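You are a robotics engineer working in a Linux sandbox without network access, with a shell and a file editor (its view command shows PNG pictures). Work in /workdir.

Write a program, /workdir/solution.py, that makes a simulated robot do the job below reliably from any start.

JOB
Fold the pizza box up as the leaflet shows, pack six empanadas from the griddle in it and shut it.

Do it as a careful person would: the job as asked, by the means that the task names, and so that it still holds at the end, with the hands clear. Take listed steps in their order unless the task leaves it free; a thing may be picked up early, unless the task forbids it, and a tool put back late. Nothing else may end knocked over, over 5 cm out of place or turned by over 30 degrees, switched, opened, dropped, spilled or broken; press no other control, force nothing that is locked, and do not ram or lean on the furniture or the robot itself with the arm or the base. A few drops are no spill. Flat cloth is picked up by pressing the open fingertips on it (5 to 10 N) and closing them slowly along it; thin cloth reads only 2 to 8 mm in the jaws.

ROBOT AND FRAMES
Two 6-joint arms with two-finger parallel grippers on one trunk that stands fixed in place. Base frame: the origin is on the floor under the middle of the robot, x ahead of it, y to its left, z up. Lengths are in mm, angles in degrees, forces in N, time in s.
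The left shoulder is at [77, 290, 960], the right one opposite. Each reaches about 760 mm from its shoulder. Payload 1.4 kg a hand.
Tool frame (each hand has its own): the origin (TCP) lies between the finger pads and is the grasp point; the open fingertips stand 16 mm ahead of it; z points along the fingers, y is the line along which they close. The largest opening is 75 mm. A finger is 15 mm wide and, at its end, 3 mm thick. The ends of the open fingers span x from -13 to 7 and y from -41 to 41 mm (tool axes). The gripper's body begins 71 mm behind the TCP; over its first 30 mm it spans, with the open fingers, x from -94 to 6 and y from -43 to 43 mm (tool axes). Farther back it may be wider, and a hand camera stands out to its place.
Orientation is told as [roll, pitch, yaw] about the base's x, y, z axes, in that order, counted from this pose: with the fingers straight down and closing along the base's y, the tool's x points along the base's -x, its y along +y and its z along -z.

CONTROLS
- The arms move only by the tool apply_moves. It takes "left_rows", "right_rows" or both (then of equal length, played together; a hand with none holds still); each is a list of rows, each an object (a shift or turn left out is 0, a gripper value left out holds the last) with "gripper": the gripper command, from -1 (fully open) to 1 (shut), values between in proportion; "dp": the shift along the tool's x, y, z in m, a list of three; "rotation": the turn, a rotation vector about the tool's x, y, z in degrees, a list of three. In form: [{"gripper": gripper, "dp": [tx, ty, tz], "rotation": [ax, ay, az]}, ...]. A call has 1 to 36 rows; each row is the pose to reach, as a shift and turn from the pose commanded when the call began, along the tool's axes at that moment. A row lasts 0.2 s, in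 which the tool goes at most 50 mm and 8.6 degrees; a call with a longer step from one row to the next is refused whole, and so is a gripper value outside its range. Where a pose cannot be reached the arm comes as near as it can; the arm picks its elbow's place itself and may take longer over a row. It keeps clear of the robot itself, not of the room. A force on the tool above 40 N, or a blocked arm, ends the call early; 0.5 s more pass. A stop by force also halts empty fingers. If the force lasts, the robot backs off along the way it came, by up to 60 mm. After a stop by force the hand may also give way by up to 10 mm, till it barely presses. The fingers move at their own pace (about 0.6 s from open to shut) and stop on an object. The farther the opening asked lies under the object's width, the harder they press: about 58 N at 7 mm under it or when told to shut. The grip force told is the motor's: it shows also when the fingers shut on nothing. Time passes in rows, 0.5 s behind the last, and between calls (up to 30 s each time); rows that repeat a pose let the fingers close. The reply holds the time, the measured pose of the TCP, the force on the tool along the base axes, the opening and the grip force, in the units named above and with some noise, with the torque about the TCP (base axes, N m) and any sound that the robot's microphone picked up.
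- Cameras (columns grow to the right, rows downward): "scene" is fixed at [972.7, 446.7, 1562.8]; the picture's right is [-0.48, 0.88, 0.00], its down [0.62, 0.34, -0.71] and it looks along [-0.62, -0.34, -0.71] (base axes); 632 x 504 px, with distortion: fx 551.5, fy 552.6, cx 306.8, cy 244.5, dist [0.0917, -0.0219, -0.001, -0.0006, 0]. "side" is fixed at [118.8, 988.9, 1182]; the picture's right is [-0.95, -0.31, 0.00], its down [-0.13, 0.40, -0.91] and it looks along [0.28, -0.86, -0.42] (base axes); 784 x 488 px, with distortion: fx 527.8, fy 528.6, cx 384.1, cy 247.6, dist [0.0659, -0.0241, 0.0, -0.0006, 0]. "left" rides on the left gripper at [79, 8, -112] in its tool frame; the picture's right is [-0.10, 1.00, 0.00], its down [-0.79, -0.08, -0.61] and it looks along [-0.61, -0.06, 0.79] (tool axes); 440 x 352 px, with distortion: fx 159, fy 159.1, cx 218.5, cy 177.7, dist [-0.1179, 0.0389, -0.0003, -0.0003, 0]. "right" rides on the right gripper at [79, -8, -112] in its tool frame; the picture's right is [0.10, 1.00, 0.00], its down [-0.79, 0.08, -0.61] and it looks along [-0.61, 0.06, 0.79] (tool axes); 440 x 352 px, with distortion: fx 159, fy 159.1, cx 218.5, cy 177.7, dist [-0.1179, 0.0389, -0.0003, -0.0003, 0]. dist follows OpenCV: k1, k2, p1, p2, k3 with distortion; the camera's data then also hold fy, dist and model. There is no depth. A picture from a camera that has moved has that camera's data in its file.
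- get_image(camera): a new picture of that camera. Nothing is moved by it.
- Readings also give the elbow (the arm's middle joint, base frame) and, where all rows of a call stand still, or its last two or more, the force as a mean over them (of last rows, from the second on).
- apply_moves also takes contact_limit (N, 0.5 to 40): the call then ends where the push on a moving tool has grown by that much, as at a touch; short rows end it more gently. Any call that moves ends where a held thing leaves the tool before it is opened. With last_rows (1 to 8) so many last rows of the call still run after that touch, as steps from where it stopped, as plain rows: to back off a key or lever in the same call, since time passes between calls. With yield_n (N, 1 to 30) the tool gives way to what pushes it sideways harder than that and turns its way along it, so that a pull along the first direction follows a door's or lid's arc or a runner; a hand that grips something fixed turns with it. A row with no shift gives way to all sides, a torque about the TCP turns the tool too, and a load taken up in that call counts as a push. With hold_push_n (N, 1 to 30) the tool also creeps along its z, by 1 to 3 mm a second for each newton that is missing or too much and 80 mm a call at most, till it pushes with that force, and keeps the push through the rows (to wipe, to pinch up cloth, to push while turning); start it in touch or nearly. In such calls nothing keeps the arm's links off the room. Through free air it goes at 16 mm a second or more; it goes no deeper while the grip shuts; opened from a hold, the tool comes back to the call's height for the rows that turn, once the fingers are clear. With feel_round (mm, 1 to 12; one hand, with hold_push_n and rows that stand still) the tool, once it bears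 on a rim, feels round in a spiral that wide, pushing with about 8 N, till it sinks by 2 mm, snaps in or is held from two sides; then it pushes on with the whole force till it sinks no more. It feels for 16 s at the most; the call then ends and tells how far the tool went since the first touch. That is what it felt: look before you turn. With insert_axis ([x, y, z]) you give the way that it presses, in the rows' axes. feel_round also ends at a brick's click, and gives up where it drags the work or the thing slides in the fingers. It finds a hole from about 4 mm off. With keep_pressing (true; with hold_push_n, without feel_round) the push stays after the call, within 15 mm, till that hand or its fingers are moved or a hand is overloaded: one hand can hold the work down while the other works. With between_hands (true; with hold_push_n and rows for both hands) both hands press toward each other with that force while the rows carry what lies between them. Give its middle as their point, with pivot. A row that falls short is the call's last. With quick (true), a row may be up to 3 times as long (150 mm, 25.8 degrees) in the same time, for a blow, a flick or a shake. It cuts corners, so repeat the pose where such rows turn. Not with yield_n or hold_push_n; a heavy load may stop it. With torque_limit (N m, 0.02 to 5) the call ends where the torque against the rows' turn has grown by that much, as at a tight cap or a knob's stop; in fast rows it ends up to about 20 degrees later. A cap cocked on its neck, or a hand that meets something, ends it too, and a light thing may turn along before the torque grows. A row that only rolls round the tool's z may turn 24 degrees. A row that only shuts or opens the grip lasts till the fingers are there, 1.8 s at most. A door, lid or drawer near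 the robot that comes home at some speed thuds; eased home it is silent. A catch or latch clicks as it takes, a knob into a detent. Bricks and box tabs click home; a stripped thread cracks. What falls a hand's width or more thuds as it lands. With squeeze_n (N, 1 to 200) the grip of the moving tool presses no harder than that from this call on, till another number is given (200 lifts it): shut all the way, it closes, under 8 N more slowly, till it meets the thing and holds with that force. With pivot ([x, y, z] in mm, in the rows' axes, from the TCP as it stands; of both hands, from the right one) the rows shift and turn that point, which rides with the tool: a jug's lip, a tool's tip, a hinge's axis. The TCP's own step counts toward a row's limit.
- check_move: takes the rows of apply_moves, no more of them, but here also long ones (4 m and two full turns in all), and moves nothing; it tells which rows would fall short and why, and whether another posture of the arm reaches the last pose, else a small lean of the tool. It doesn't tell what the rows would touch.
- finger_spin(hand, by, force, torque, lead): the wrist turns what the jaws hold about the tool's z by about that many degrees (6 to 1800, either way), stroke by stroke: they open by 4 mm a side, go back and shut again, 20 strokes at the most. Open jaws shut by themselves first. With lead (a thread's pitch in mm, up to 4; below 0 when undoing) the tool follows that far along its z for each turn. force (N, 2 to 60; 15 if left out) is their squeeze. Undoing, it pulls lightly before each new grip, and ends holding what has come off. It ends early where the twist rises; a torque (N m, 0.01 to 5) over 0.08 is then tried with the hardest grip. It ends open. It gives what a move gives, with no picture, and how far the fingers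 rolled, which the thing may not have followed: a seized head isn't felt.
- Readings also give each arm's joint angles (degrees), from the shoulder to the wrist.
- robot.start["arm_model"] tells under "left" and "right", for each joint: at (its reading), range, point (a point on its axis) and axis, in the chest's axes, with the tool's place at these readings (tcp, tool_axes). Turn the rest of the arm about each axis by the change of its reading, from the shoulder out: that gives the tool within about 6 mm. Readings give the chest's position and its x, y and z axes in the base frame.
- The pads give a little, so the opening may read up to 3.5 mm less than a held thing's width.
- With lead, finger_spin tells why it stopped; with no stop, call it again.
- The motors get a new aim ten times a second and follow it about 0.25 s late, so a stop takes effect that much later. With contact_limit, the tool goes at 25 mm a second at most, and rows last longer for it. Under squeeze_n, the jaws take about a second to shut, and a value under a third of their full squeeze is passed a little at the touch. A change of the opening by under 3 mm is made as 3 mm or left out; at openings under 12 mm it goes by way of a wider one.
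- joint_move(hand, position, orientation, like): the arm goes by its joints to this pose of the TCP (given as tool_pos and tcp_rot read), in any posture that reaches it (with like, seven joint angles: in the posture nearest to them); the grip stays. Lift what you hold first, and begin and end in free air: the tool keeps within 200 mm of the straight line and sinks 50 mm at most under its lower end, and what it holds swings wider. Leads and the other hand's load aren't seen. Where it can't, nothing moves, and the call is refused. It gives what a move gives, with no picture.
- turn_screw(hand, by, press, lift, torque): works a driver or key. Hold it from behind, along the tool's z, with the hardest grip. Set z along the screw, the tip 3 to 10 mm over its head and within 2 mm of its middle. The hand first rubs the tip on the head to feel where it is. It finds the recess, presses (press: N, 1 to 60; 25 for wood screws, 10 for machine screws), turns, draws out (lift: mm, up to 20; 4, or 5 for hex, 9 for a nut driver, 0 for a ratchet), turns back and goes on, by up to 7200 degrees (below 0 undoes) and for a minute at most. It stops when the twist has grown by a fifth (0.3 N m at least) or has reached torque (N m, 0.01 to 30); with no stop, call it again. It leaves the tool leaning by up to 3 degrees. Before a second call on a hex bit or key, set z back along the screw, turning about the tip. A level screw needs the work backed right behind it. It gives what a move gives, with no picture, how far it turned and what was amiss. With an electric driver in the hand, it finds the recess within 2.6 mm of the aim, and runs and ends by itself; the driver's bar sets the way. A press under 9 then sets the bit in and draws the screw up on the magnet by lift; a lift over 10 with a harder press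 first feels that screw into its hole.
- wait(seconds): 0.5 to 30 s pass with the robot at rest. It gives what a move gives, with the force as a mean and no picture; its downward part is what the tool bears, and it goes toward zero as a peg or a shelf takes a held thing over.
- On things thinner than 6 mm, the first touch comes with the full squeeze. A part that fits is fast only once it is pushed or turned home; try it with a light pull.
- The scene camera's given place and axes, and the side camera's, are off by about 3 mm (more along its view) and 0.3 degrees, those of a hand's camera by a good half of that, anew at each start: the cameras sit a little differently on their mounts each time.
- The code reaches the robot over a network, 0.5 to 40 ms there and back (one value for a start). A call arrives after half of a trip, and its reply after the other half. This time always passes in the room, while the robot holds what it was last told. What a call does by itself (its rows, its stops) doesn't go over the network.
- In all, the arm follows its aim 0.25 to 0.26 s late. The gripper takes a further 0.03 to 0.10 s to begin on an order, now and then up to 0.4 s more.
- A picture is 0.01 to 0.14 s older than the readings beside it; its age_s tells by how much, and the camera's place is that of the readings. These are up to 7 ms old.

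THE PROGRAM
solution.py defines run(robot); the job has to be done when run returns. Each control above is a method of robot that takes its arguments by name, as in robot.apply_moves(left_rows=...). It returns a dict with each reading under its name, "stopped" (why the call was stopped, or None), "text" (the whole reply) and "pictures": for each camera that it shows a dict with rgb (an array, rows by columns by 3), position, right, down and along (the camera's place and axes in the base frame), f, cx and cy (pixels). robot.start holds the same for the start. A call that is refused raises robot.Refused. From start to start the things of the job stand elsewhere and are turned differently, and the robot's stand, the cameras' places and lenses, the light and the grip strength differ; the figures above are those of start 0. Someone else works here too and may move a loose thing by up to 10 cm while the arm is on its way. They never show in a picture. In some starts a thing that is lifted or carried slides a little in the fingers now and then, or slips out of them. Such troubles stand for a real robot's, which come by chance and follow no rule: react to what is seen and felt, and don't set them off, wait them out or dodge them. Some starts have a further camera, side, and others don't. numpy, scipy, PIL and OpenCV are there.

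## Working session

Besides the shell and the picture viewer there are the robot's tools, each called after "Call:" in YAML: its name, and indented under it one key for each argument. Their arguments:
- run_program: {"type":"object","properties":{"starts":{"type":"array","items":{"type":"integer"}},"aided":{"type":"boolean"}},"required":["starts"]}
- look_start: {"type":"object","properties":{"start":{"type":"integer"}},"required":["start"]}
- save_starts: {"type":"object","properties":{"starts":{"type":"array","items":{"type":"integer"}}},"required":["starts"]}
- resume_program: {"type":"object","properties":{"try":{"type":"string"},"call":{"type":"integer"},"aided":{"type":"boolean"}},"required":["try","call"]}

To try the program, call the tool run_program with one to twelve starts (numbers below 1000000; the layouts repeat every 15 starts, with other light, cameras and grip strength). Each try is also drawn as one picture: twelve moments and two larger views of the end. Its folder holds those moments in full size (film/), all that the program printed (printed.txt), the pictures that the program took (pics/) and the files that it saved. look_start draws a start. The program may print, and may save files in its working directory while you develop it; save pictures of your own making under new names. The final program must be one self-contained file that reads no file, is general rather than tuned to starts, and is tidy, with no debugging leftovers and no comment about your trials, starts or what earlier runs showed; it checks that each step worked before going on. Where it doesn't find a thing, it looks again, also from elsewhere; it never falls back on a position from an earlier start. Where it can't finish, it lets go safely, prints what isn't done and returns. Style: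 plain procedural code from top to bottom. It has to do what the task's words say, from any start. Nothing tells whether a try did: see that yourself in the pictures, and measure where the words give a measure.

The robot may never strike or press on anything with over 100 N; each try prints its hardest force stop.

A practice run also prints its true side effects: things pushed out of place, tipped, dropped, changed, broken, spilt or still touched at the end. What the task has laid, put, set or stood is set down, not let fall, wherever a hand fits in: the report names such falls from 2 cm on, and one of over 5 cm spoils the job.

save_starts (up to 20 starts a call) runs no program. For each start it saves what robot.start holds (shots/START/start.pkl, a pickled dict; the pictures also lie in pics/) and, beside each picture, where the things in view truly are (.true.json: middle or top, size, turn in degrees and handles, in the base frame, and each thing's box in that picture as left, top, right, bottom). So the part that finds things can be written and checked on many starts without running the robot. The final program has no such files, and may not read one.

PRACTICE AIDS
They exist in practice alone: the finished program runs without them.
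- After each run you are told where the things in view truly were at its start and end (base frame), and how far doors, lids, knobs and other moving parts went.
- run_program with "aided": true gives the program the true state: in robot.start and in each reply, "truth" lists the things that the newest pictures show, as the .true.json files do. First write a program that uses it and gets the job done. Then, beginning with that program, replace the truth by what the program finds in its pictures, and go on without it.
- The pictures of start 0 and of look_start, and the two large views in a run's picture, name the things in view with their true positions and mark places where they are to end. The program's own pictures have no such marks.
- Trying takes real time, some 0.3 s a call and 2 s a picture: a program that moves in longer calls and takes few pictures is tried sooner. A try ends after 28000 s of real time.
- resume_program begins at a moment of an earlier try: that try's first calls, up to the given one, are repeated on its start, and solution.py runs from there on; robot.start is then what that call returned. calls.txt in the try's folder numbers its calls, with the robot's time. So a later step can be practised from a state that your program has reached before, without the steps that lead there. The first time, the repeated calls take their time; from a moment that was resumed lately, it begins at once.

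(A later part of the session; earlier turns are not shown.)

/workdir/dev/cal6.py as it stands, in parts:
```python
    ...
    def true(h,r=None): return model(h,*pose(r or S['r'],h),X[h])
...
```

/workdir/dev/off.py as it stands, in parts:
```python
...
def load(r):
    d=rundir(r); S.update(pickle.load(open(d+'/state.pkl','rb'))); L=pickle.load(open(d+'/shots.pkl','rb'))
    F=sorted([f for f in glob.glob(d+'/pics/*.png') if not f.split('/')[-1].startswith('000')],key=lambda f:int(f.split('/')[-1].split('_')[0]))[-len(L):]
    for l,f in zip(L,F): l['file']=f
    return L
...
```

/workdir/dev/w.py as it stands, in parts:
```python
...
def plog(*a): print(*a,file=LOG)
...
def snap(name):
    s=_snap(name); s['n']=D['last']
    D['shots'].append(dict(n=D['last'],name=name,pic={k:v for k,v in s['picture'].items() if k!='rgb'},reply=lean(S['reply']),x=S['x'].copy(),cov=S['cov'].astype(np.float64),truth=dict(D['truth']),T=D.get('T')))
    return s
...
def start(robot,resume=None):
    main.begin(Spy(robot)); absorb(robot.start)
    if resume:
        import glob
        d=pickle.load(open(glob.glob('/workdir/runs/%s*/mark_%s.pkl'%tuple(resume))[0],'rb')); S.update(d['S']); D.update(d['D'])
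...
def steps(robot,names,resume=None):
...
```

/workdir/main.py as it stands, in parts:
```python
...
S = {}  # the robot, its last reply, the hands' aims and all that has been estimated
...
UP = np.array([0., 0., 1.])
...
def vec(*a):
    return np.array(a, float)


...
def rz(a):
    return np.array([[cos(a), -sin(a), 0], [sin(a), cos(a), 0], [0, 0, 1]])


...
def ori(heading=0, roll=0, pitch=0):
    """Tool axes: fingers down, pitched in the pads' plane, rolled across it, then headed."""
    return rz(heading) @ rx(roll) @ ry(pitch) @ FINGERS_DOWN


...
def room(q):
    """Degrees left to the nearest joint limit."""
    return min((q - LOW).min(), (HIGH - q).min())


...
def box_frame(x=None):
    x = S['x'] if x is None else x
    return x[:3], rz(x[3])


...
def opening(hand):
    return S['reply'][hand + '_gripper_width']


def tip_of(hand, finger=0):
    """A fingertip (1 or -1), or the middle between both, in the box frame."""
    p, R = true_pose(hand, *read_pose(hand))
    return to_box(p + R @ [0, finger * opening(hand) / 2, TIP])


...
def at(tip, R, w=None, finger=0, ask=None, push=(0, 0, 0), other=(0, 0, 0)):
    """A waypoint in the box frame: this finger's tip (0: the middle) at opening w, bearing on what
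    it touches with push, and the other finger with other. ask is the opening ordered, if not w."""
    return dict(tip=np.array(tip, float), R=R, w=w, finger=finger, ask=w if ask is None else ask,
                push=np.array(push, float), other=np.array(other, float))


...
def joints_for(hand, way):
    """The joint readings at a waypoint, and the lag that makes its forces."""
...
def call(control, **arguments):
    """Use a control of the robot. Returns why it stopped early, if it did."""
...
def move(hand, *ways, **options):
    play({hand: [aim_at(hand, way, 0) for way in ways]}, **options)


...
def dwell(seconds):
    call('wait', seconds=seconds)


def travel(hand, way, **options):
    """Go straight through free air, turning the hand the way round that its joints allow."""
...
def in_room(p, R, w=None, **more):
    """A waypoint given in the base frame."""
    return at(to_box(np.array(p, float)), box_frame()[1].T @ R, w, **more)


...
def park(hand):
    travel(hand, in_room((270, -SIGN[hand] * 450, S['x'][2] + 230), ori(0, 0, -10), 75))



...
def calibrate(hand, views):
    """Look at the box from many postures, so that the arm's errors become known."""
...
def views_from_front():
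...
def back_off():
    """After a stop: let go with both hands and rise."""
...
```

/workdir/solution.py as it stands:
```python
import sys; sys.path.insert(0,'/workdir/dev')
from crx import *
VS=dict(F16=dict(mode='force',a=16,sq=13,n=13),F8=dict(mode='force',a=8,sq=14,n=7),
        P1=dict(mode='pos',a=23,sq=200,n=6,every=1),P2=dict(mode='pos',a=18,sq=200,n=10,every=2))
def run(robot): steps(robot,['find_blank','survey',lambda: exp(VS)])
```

```bash
cd /workdir; cat runs/093_start6/solution.py; grep -v '^\.' runs/093_start6/log.txt | cut -c1-190 | tail -75; cat runs/095_start6/solution.py; grep -n -A8 "^def track" dev/*.py | head -24
```

```text
import sys,time; sys.path.insert(0,'/workdir/dev')
from f4 import *
def run(robot):
    begin(robot,'springy')
    packall(); mark('packed2')
    stopfront(); liftlid(top=85,T=-1,p=-28); mark('lifted')
    raiselid(b=20,u=5); ajar(u=5); mark('ajar')
    tuck()
: 
6
(37.8, 12.4) (37.2, 13.8)
   (left the tool, row 0)
(35.6, 11.5) (35.6, 11.2)
(37.4, 9.9) (37.4, 10.0)
   (left the tool, row 0)
(36.1, 0.1) (36.1, 0.0)
(37.2, 12.3) (37.2, 12.3)
(36.1, 17.2) (36.7, 5.8)
packed: box=390,58,741/2/0
MARK packed2 /093_start6 473
stop: r [  -2 -106   20] F[ 1  1 -2] w0/44.7 lid flap=57
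grip: l [ 12 357  21] F[-2 -4  0] w2/24.7 lid flap=56
28: l [ 12 317 133] F[-1 -2  2] w2/24.5 box=390,58,742/2/0 LID=13
: 
56: l [ 11 230 219] F[ 3 -2  1] w2/25.2 lid flap=55
: box=390,58,741/2/0
85: l [ 10 118 256] F[  5 -10   3] w2/25.0 lid flap=48
: 
dwell: LID=12
back: l [ 13 301 163] F[-3  1 -3] w2/24.6 box=391,59,741/2/0 lid flap=58 LID=0
rest: 
MARK lifted /093_start6 495
behind: l [ 22 328  65] F[-3 -9  1] w0/40.6 LID=-1
(25, 5, 55, 35): l [ 25 293 102] F[-1 -2  1] w0/40.1 
: 
(45, 10, 48, 45): l [ 27 223 170] F[ 1 -4  1] w0/40.1 LID=4
: 
(65, 14, 35, 55): l [  5 152 186] F[ 4 -2  3] w0/40.6 box=390,59,741/2/0 LID=7
: 
(82, 18, 20, 60): l [  4  86 192] F[ 7 -4  4] w0/40.5 LID=8
: 
(90, 25, 8, 60): l [  4  48 182] F[ 3 -5  2] w0/40.2 LID=23
: 
138: l [  7  20 125] F[-7  4 -3] w0/40.1 LID=49 BW=91
: 
150: l [ 5 36 95] F[ 2  1 -4] w0/40.4 LID=59
: 
MARK ajar /093_start6 526
over: r [  -2 -104  115][ -1 -29 114] F[-1 -3 -1] w75/0.0 lid flap=61 LID=67
: 
stop: l [ -1 103  41] F[ 5 -3 -1] w0/40.3 
: 
th22 e[-1  5  1] lag[ 1  0  0 -2 -2  1]: r [ -1 -87 105][ -2 -12 106] F[-3 -1 -3] w75/0.0 BW=90 lid flap=89 LID=68
: lid flap=90
th20 e[-1  5 -1] lag[ 1  0  0 -3 -2  1]: r [ -1 -79  96][-1 -4 99] F[-1  1 -3] w75/0.0 BW=88 lid flap=107 LID=72
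: 
th17 e[-1  5 -1] lag[ 1  1  0 -3 -2  1]: r [ -1 -79  86][-1 -5 91] F[-2 -1 -3] w75/0.0 BW=86 lid flap=108 LID=78 LBE=92 RBE=92
: lid flap=107
th13 e[-1  5  0] lag[ 0  0  0 -3 -2  0]: r [ -1 -82  74][-1 -7 82] F[-6 -4 -4] w75/0.3 lid flap=108 LID=82 LBE=89 RBE=89
: 
th9 e[0 6 5] lag[ 0  0  1 -2  0  0]: r [  0 -84  66][  0 -10  76] F[-4 -4 -4] w75/0.2 BW=87 LID=84
: 
th7 e[0 7 5] lag[ 0  0  1 -1  1  0]: r [  0 -85  63][  0 -11  74] F[ 2  0 -4] w75/0.2 LID=85 RW=91
: 
off: r [  -5 -131   61][ -5 -56  62] F[-5 -4  1] w75/0.1 box=390,54,741/2/0 BW=90 lid flap=92 LBE=90 RBE=90 LID=88
: 
home: r [  -9 -149   54][ -9 -74  52] F[-3 -3 -8] w75/0.0 lid flap=89 LID=92
: 
dwell: 
rest: lid flap=88
later: 
import sys,time; sys.path.insert(0,'/workdir/dev')
from f4 import *
from collections import Counter
def run(robot):
    begin(robot); h='right'; setbox([0,0],0)
    def g(w,n=1,**k):
        r=S['r']=robot.apply_moves(right_rows=[dict(gripper=1-w/37.5)]*n,**k); return r[h+'_gripper_width'],r[h+'_grasp_force'],'!' if r['stopped'] else ''
    def w8():
        r=S['r']=robot.wait(seconds=1); return r[h+'_gripper_width'],r[h+'_grasp_force']
    mv('left',([350,300,200],ori(0),75))
    for k,(x,y,a,sq,w0,w) in enumerate(((359,-125,3,2,52,40.5),(358,-203,-6,4,52,40.5),(462,-127,-4,6,52,41),(460,-205,5,7.9,52,41),(565,-129,4,200,44.3,41.2),(563,-207,-3,7.9,50,40.3))):
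        R=ori(a,0,-30*(k>1)); P=np.array([x+4*(k>1),y,11.])
        mv(h,(P+[0,0,50],R,60),squeeze_n=sq); snap(h); wait(.5)
        if not [e for e in empanadas() if np.hypot(e['centre'][0]-x,e['centre'][1]-y)<6]: plog(k,'moved'); continue
        mv(h,(P,R,60),step=15); C=Counter(); n=0
        for i in range(40):
            g(w0); a=g(w); b=w8(); C['%.1f/%.0f%s'%a+('>%.1f/%.0f'%b if abs(a[0]-b[0])>.3 or abs(a[1]-b[1])>1.5 else '')]+=1; n=(n+1)*(b[1]<.4)
            if n>2: break
        plog(k+1,sq,w0,w,'n',i+1,dict(C))
        mv(h,*[(P,R,60)]*2,(P+[0,0,50],R,60))
dev/front.py:53:def track(h,ws,tag=None,gain=.8,cap=9,reset=False,**kw):
dev/front.py-54-    "move through waypoints (tip,R,w,f[,g]) adding the joint lag seen so far"
dev/front.py-55-    if reset or h not in LAG: LAG[h]=np.zeros(6)
dev/front.py-56-    way=[]
dev/front.py-57-    for w in ws:
dev/front.py-58-        a,A,g=W(h,*w); q=ik(h,a,A); way.append((*fk(h,q+LAG[h]),g))
dev/front.py-59-    r=play({h:way},quiet=True,**kw); brief([h],tag); chk(r)
dev/front.py-60-    d=LAG[h]+gain*(q-ik(h,*pose(r,h))); LAG[h]=d*min(1,cap/max(abs(d).max(),1e-6))
dev/front.py-61-def FP(x,z,u): return np.array([u,-101.5+x,z])
--
dev/front.py:146:def track(h,ws,tag=None,gain=.8,cap=11,reset=False,**kw):
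dev/front.py-147-    if reset or h not in LAG: LAG[h]=np.zeros(6)
dev/front.py-148-    way=[]
dev/front.py-149-    for w in ws:
dev/front.py-150-        a,A,g=W(h,*w); q=ik(h,*W(h,*w[:5])[:2]); d=ik(h,a,A)-q+LAG[h]; d*=min(1,cap/max(abs(d).max(),1e-6)); way.append((*fk(h,q+d),g))
dev/front.py-151-    r=play({h:way},quiet=True,**kw); e=tipnow(h,w[3])-w[0]; brief([h],tag and tag+' e%s lag%s'%(e.round().astype(int),d.round().astype(int))); chk(r)
dev/front.py-152-    LAG[h]=np.clip(LAG[h]+gain*(q-ik(h,*pose(r,h))),-cap,cap); return e
dev/front.py-153-def roll(u=-10,p=-32,r=27,F=5):
dev/front.py-154-    h='right'; plog('--- roll'); O=lambda l: ori(0,l,p)
```

View /workdir/runs/093_start6/film.png

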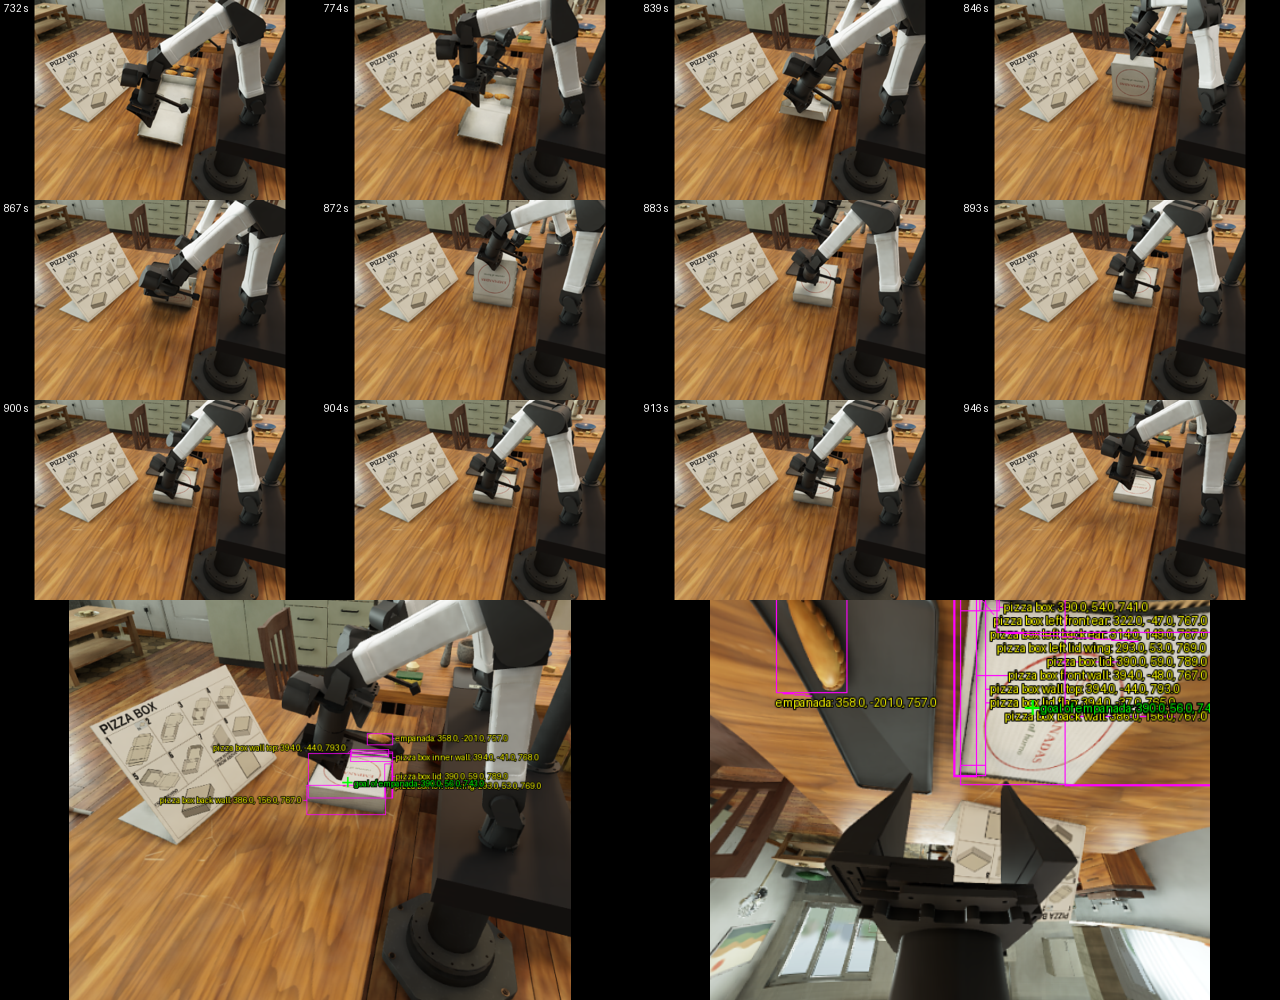

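```bash
cd /workdir; python3 - <<'E'
import json,glob,cv2,numpy as np,pickle
for n in range(15):
    T={}
    for f in glob.glob('shots/%d/pics/*.true.json'%n)+glob.glob('shots/%d/*.true.json'%n):
        d=json.load(open(f)); d=d if isinstance(d,list) else d.get('things',d)
        for t in d:
            if t['name'] in('empanada','griddle') : T[(t['name'][0],*[round(a) for a in t['centre']])]=(round(t['yaw']),[round(a) for a in t['size']])
    s=pickle.load(open('shots/%d/start.pkl'%n,'rb'))
    print(n,list(s['pictures'])[3:] , ' '.join('%s%d,%d/%d'%(k[0],k[1],k[2],v[0]) for k,v in sorted(T.items())), [v[1] for k,v in sorted(T.items())][::6])
ims=[]
for n in (0,4,7,9,10,14):
    s=pickle.load(open('shots/%d/start.pkl'%n,'rb'))['pictures']
    ims.append(np.vstack([cv2.resize(s['scene']['rgb'][60:412,0:440],(440,352)),s['right']['rgb']]))
cv2.imwrite('pics/e.png',np.vstack([np.hstack(ims[:3]),np.hstack(ims[3:])])[...,::-1])
E
```

```text
0 ['side'] e352,-185/-8 e356,-107/1 e454,-190/3 e459,-112/-6 e557,-196/-5 e562,-118/2 [[83, 43, 27]]
1 ['side'] e384,-292/-159 e415,-364/-152 e479,-252/-151 e510,-324/-160 e574,-211/-162 e605,-283/-153 [[83, 43, 27]]
2 ['side'] e242,-224/9 e249,-301/0 e345,-214/2 e351,-292/11 e447,-205/10 e454,-283/3 g348,-255/-85 [[83, 43, 27], [170, 320, 10]]
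3 ['side'] e362,-189/-11 e369,-112/-2 e464,-199/0 e472,-122/-9 e567,-209/-8 e574,-132/-1 g468,-162/-96 [[83, 43, 27], [170, 320, 10]]
4 ['side'] e551,-117/76 e583,-19/69 e615,78/77 e625,-141/67 e657,-44/78 e689,54/70 [[83, 43, 27]]
5 ['side'] e320,-191/161 e352,-120/154 e413,-234/153 e446,-163/162 e507,-276/160 e539,-205/151 g430,-197/66 [[83, 43, 27], [170, 320, 10]]
6 ['side'] e358,-203/-6 e359,-125/3 e460,-205/5 e462,-127/-4 e563,-207/-3 e565,-129/4 g461,-168/-91 [[83, 43, 27], [170, 320, 10]]
7 ['side'] e375,-134/120 e418,-228/112 e445,-101/113 e461,-321/119 e489,-195/121 e532,-288/110 g455,-211/25 [[83, 43, 27], [170, 320, 10]]
8 ['side'] e344,-145/6 e346,-223/-3 e447,-142/-1 e449,-220/8 e550,-139/7 e552,-217/0 [[83, 43, 27]]
9 ['side'] e428,-252/-178 e432,-174/175 e531,-257/174 e535,-180/-177 e634,-263/-179 e638,-185/172 [[83, 43, 27]]
10 ['side'] e448,-228/8 e453,-306/-1 e551,-221/1 e556,-299/10 e654,-215/9 e659,-293/2 [[83, 43, 27]]
11 ['side'] e288,-244/168 e310,-169/161 e386,-273/160 e409,-199/169 e485,-303/167 e507,-228/158 g398,-234/73 [[83, 43, 27], [170, 320, 10]]
12 ['side'] e279,-112/5 e280,-190/-4 e382,-110/-2 e383,-188/7 e485,-109/6 e486,-187/-1 g382,-151/-89 [[83, 43, 27], [170, 320, 10]]
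13 ['side'] e400,-210/6 e402,-288/-3 e503,-207/-2 e505,-285/7 e606,-205/6 e608,-283/-1 g504,-248/-88 [[83, 43, 27], [170, 320, 10]]
14 ['side'] e428,-188/-22 e451,-114/-13 e526,-219/-11 e549,-144/-20 e624,-249/-19 e647,-175/-12 g537,-183/-107 [[83, 43, 27], [170, 320, 10]]
```

View /workdir/pics/e.png

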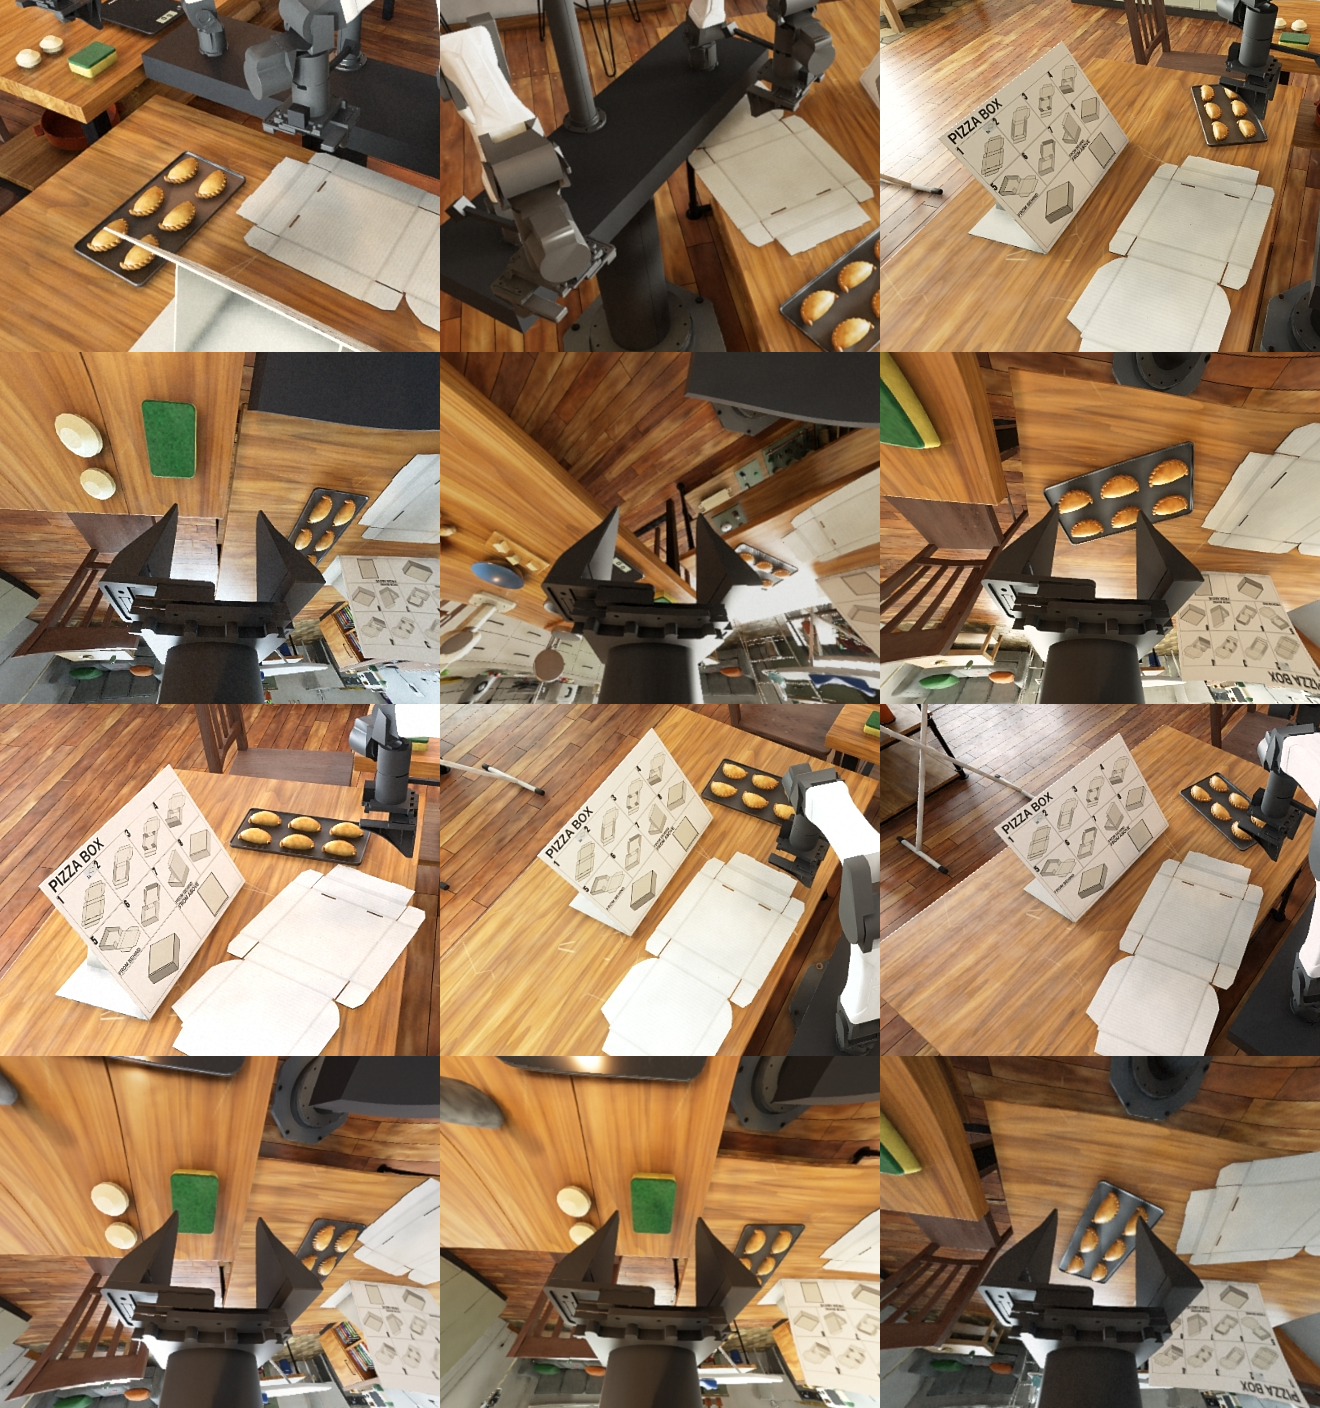

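```bash
cd /workdir; ls runs/095_start6/pics | head -30 | tr '\n' ' '; ls runs/093_start6/pics | grep right | tr '\n' ' '; python3 - <<'E'
import cv2,glob,numpy as np
f=sorted(glob.glob('/workdir/runs/095_start6/pics/*right.png'))
print(f)
ims=[cv2.resize(cv2.imread(x)[:220,60:380],None,fx=2,fy=2,interpolation=cv2.INTER_CUBIC) for x in (f[1],f[3],f[4],f[-1])]
cv2.imwrite('/workdir/pics/e.png',np.vstack([np.hstack(ims[:2]),np.hstack(ims[2:])]))
E
```

```text
000_left.json 000_left.png 000_right.json 000_right.png 000_scene.json 000_scene.png 000_side.json 000_side.png 003_right.json 003_right.png 065_right.json 065_right.png 210_right.json 210_right.png 345_right.json 345_right.png 476_right.json 476_right.png 494_right.json 494_right.png 482_right.json 482_right.png 492_right.json 492_right.png 503_right.json 503_right.png 514_right.json 514_right.png 525_right.json 525_right.png 535_right.json 535_right.png ['/workdir/runs/095_start6/pics/000_right.png', '/workdir/runs/095_start6/pics/003_right.png', '/workdir/runs/095_start6/pics/065_right.png', '/workdir/runs/095_start6/pics/210_right.png', '/workdir/runs/095_start6/pics/345_right.png', '/workdir/runs/095_start6/pics/476_right.png', '/workdir/runs/095_start6/pics/494_right.png']
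```

View /workdir/pics/e.png

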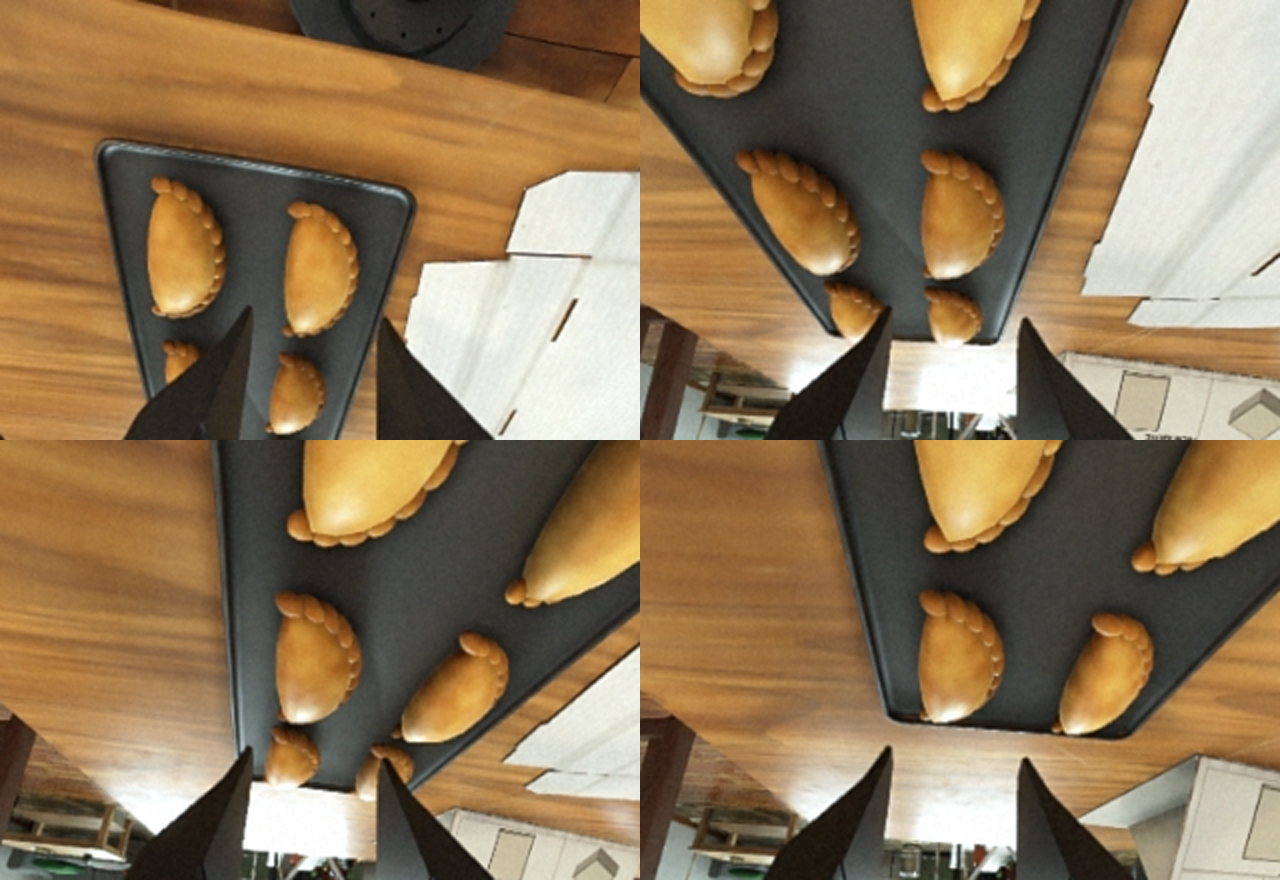

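```bash
cd /workdir; cat > dev/empx.py <<'E'
from w import *
def truth_e(): return [t for t in D['T'] if t['name']=='empanada']
def grip_pose(x,y,hd,least=30,most=44):
    best=None
    for pitch in range(least,most+1,2):
        for h in (hd,hd+180):
            R=ori(h,0,-pitch); P=vec(x,y,S['x'][2]+9)+rz(h)@vec(4,0,0)
            r=min(room(joints_for('right',in_room(P+z*UP,R,60))[0]) for z in(0,66))
            if best is None or r>best[0]: best=(r,P,R,pitch,h)
        if best[0]>15: break
    return best
def collect():
    travel('left', at((0, 260, 150), ori(), 0))
    calibrate('right', views_from_front()); park('left')
    z=S['x'][2]; E={}
    def over():
        for x,p in((330,0),(470,-20)):
            travel('right',in_room((x,-200,z+200),ori(0,0,p),75)); snap('right')
            for t in truth_e(): E[tuple(np.round(t['centre'][:2]))]=t
    over(); es=sorted(E.values(),key=lambda t:t['centre'][0]); plog('n',len(es))
    c,B=box_frame(); e0=es[0]['centre']
    goals=[(*(c+B@vec(45,52,0))[:2],S['x'][3]),(*(c+B@vec(45,2,0))[:2],S['x'][3]),(*(c+B@vec(-45,2,0))[:2],S['x'][3]),(*(c+B@vec(-45,52,0))[:2],S['x'][3]),None,None]
    ymin=min(t['centre'][1] for t in es)
    goals[4]=(420,max(-440,ymin-95),20); goals[5]=(*(c+B@vec(200,-170,0))[:2],10)
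    for t,g in zip(es,goals):
        try:
            r,P,R,pitch,h=grip_pose(*t['centre'][:2],t['yaw']); plog('== pick',np.round(t['centre']),'room %.0f pitch %d h %.0f'%(r,pitch,h))
            travel('right',in_room(P+110*UP,R,60),squeeze_n=7.9); travel('right',in_room(P+60*UP,R,60)); snap('right')
            move('right',in_room(P,R,60),step=15)
            for w in (41,39.8,38.6):
                call('apply_moves',right_rows=[dict(gripper=1-w/37.5)]); dwell(.5); F=S['reply']['right_grasp_force']; plog('RES grip',w,opening('right'),F,'z %.1f'%tip_of('right')[2])
                if F>1.5: break
                call('apply_moves',right_rows=[dict(gripper=1-54/37.5)])
            move('right',in_room(P+66*UP,R),step=20,may_slip=False); snap('right')
            A=ori(g[2],0,-pitch); Q=vec(g[0],g[1],z+9)+rz(g[2])@vec(4,0,0)
            travel('right',in_room(Q+66*UP,A),may_slip=False); move('right',in_room(Q,A),step=12,may_slip=False); plog('RES held',opening('right'),S['reply']['right_grasp_force'])
            move('right',*[in_room(Q,A,52)]*3,in_room(Q+70*UP,A,52),step=15); snap('right')
            n=min(truth_e(),key=lambda t:np.hypot(*(np.array(t['centre'][:2])-g[:2]))); plog('RES put',np.round((np.array(n['centre'][:2])-g[:2])@rz(g[2])[:2,:2]),round((n['yaw']-g[2]+90)%180-90),n['centre'][2])
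        except Trouble as e: plog('!!',e); back_off()
    over()
    travel('right',at((10,0,150),ori(0,0,0),75)); snap('right')
E
cat > solution.py <<'E'
import sys; sys.path.insert(0,'/workdir/dev')
from empx import *
def run(robot): steps(robot,['find_blank','survey',collect])
E
```

```text
(no output)
```

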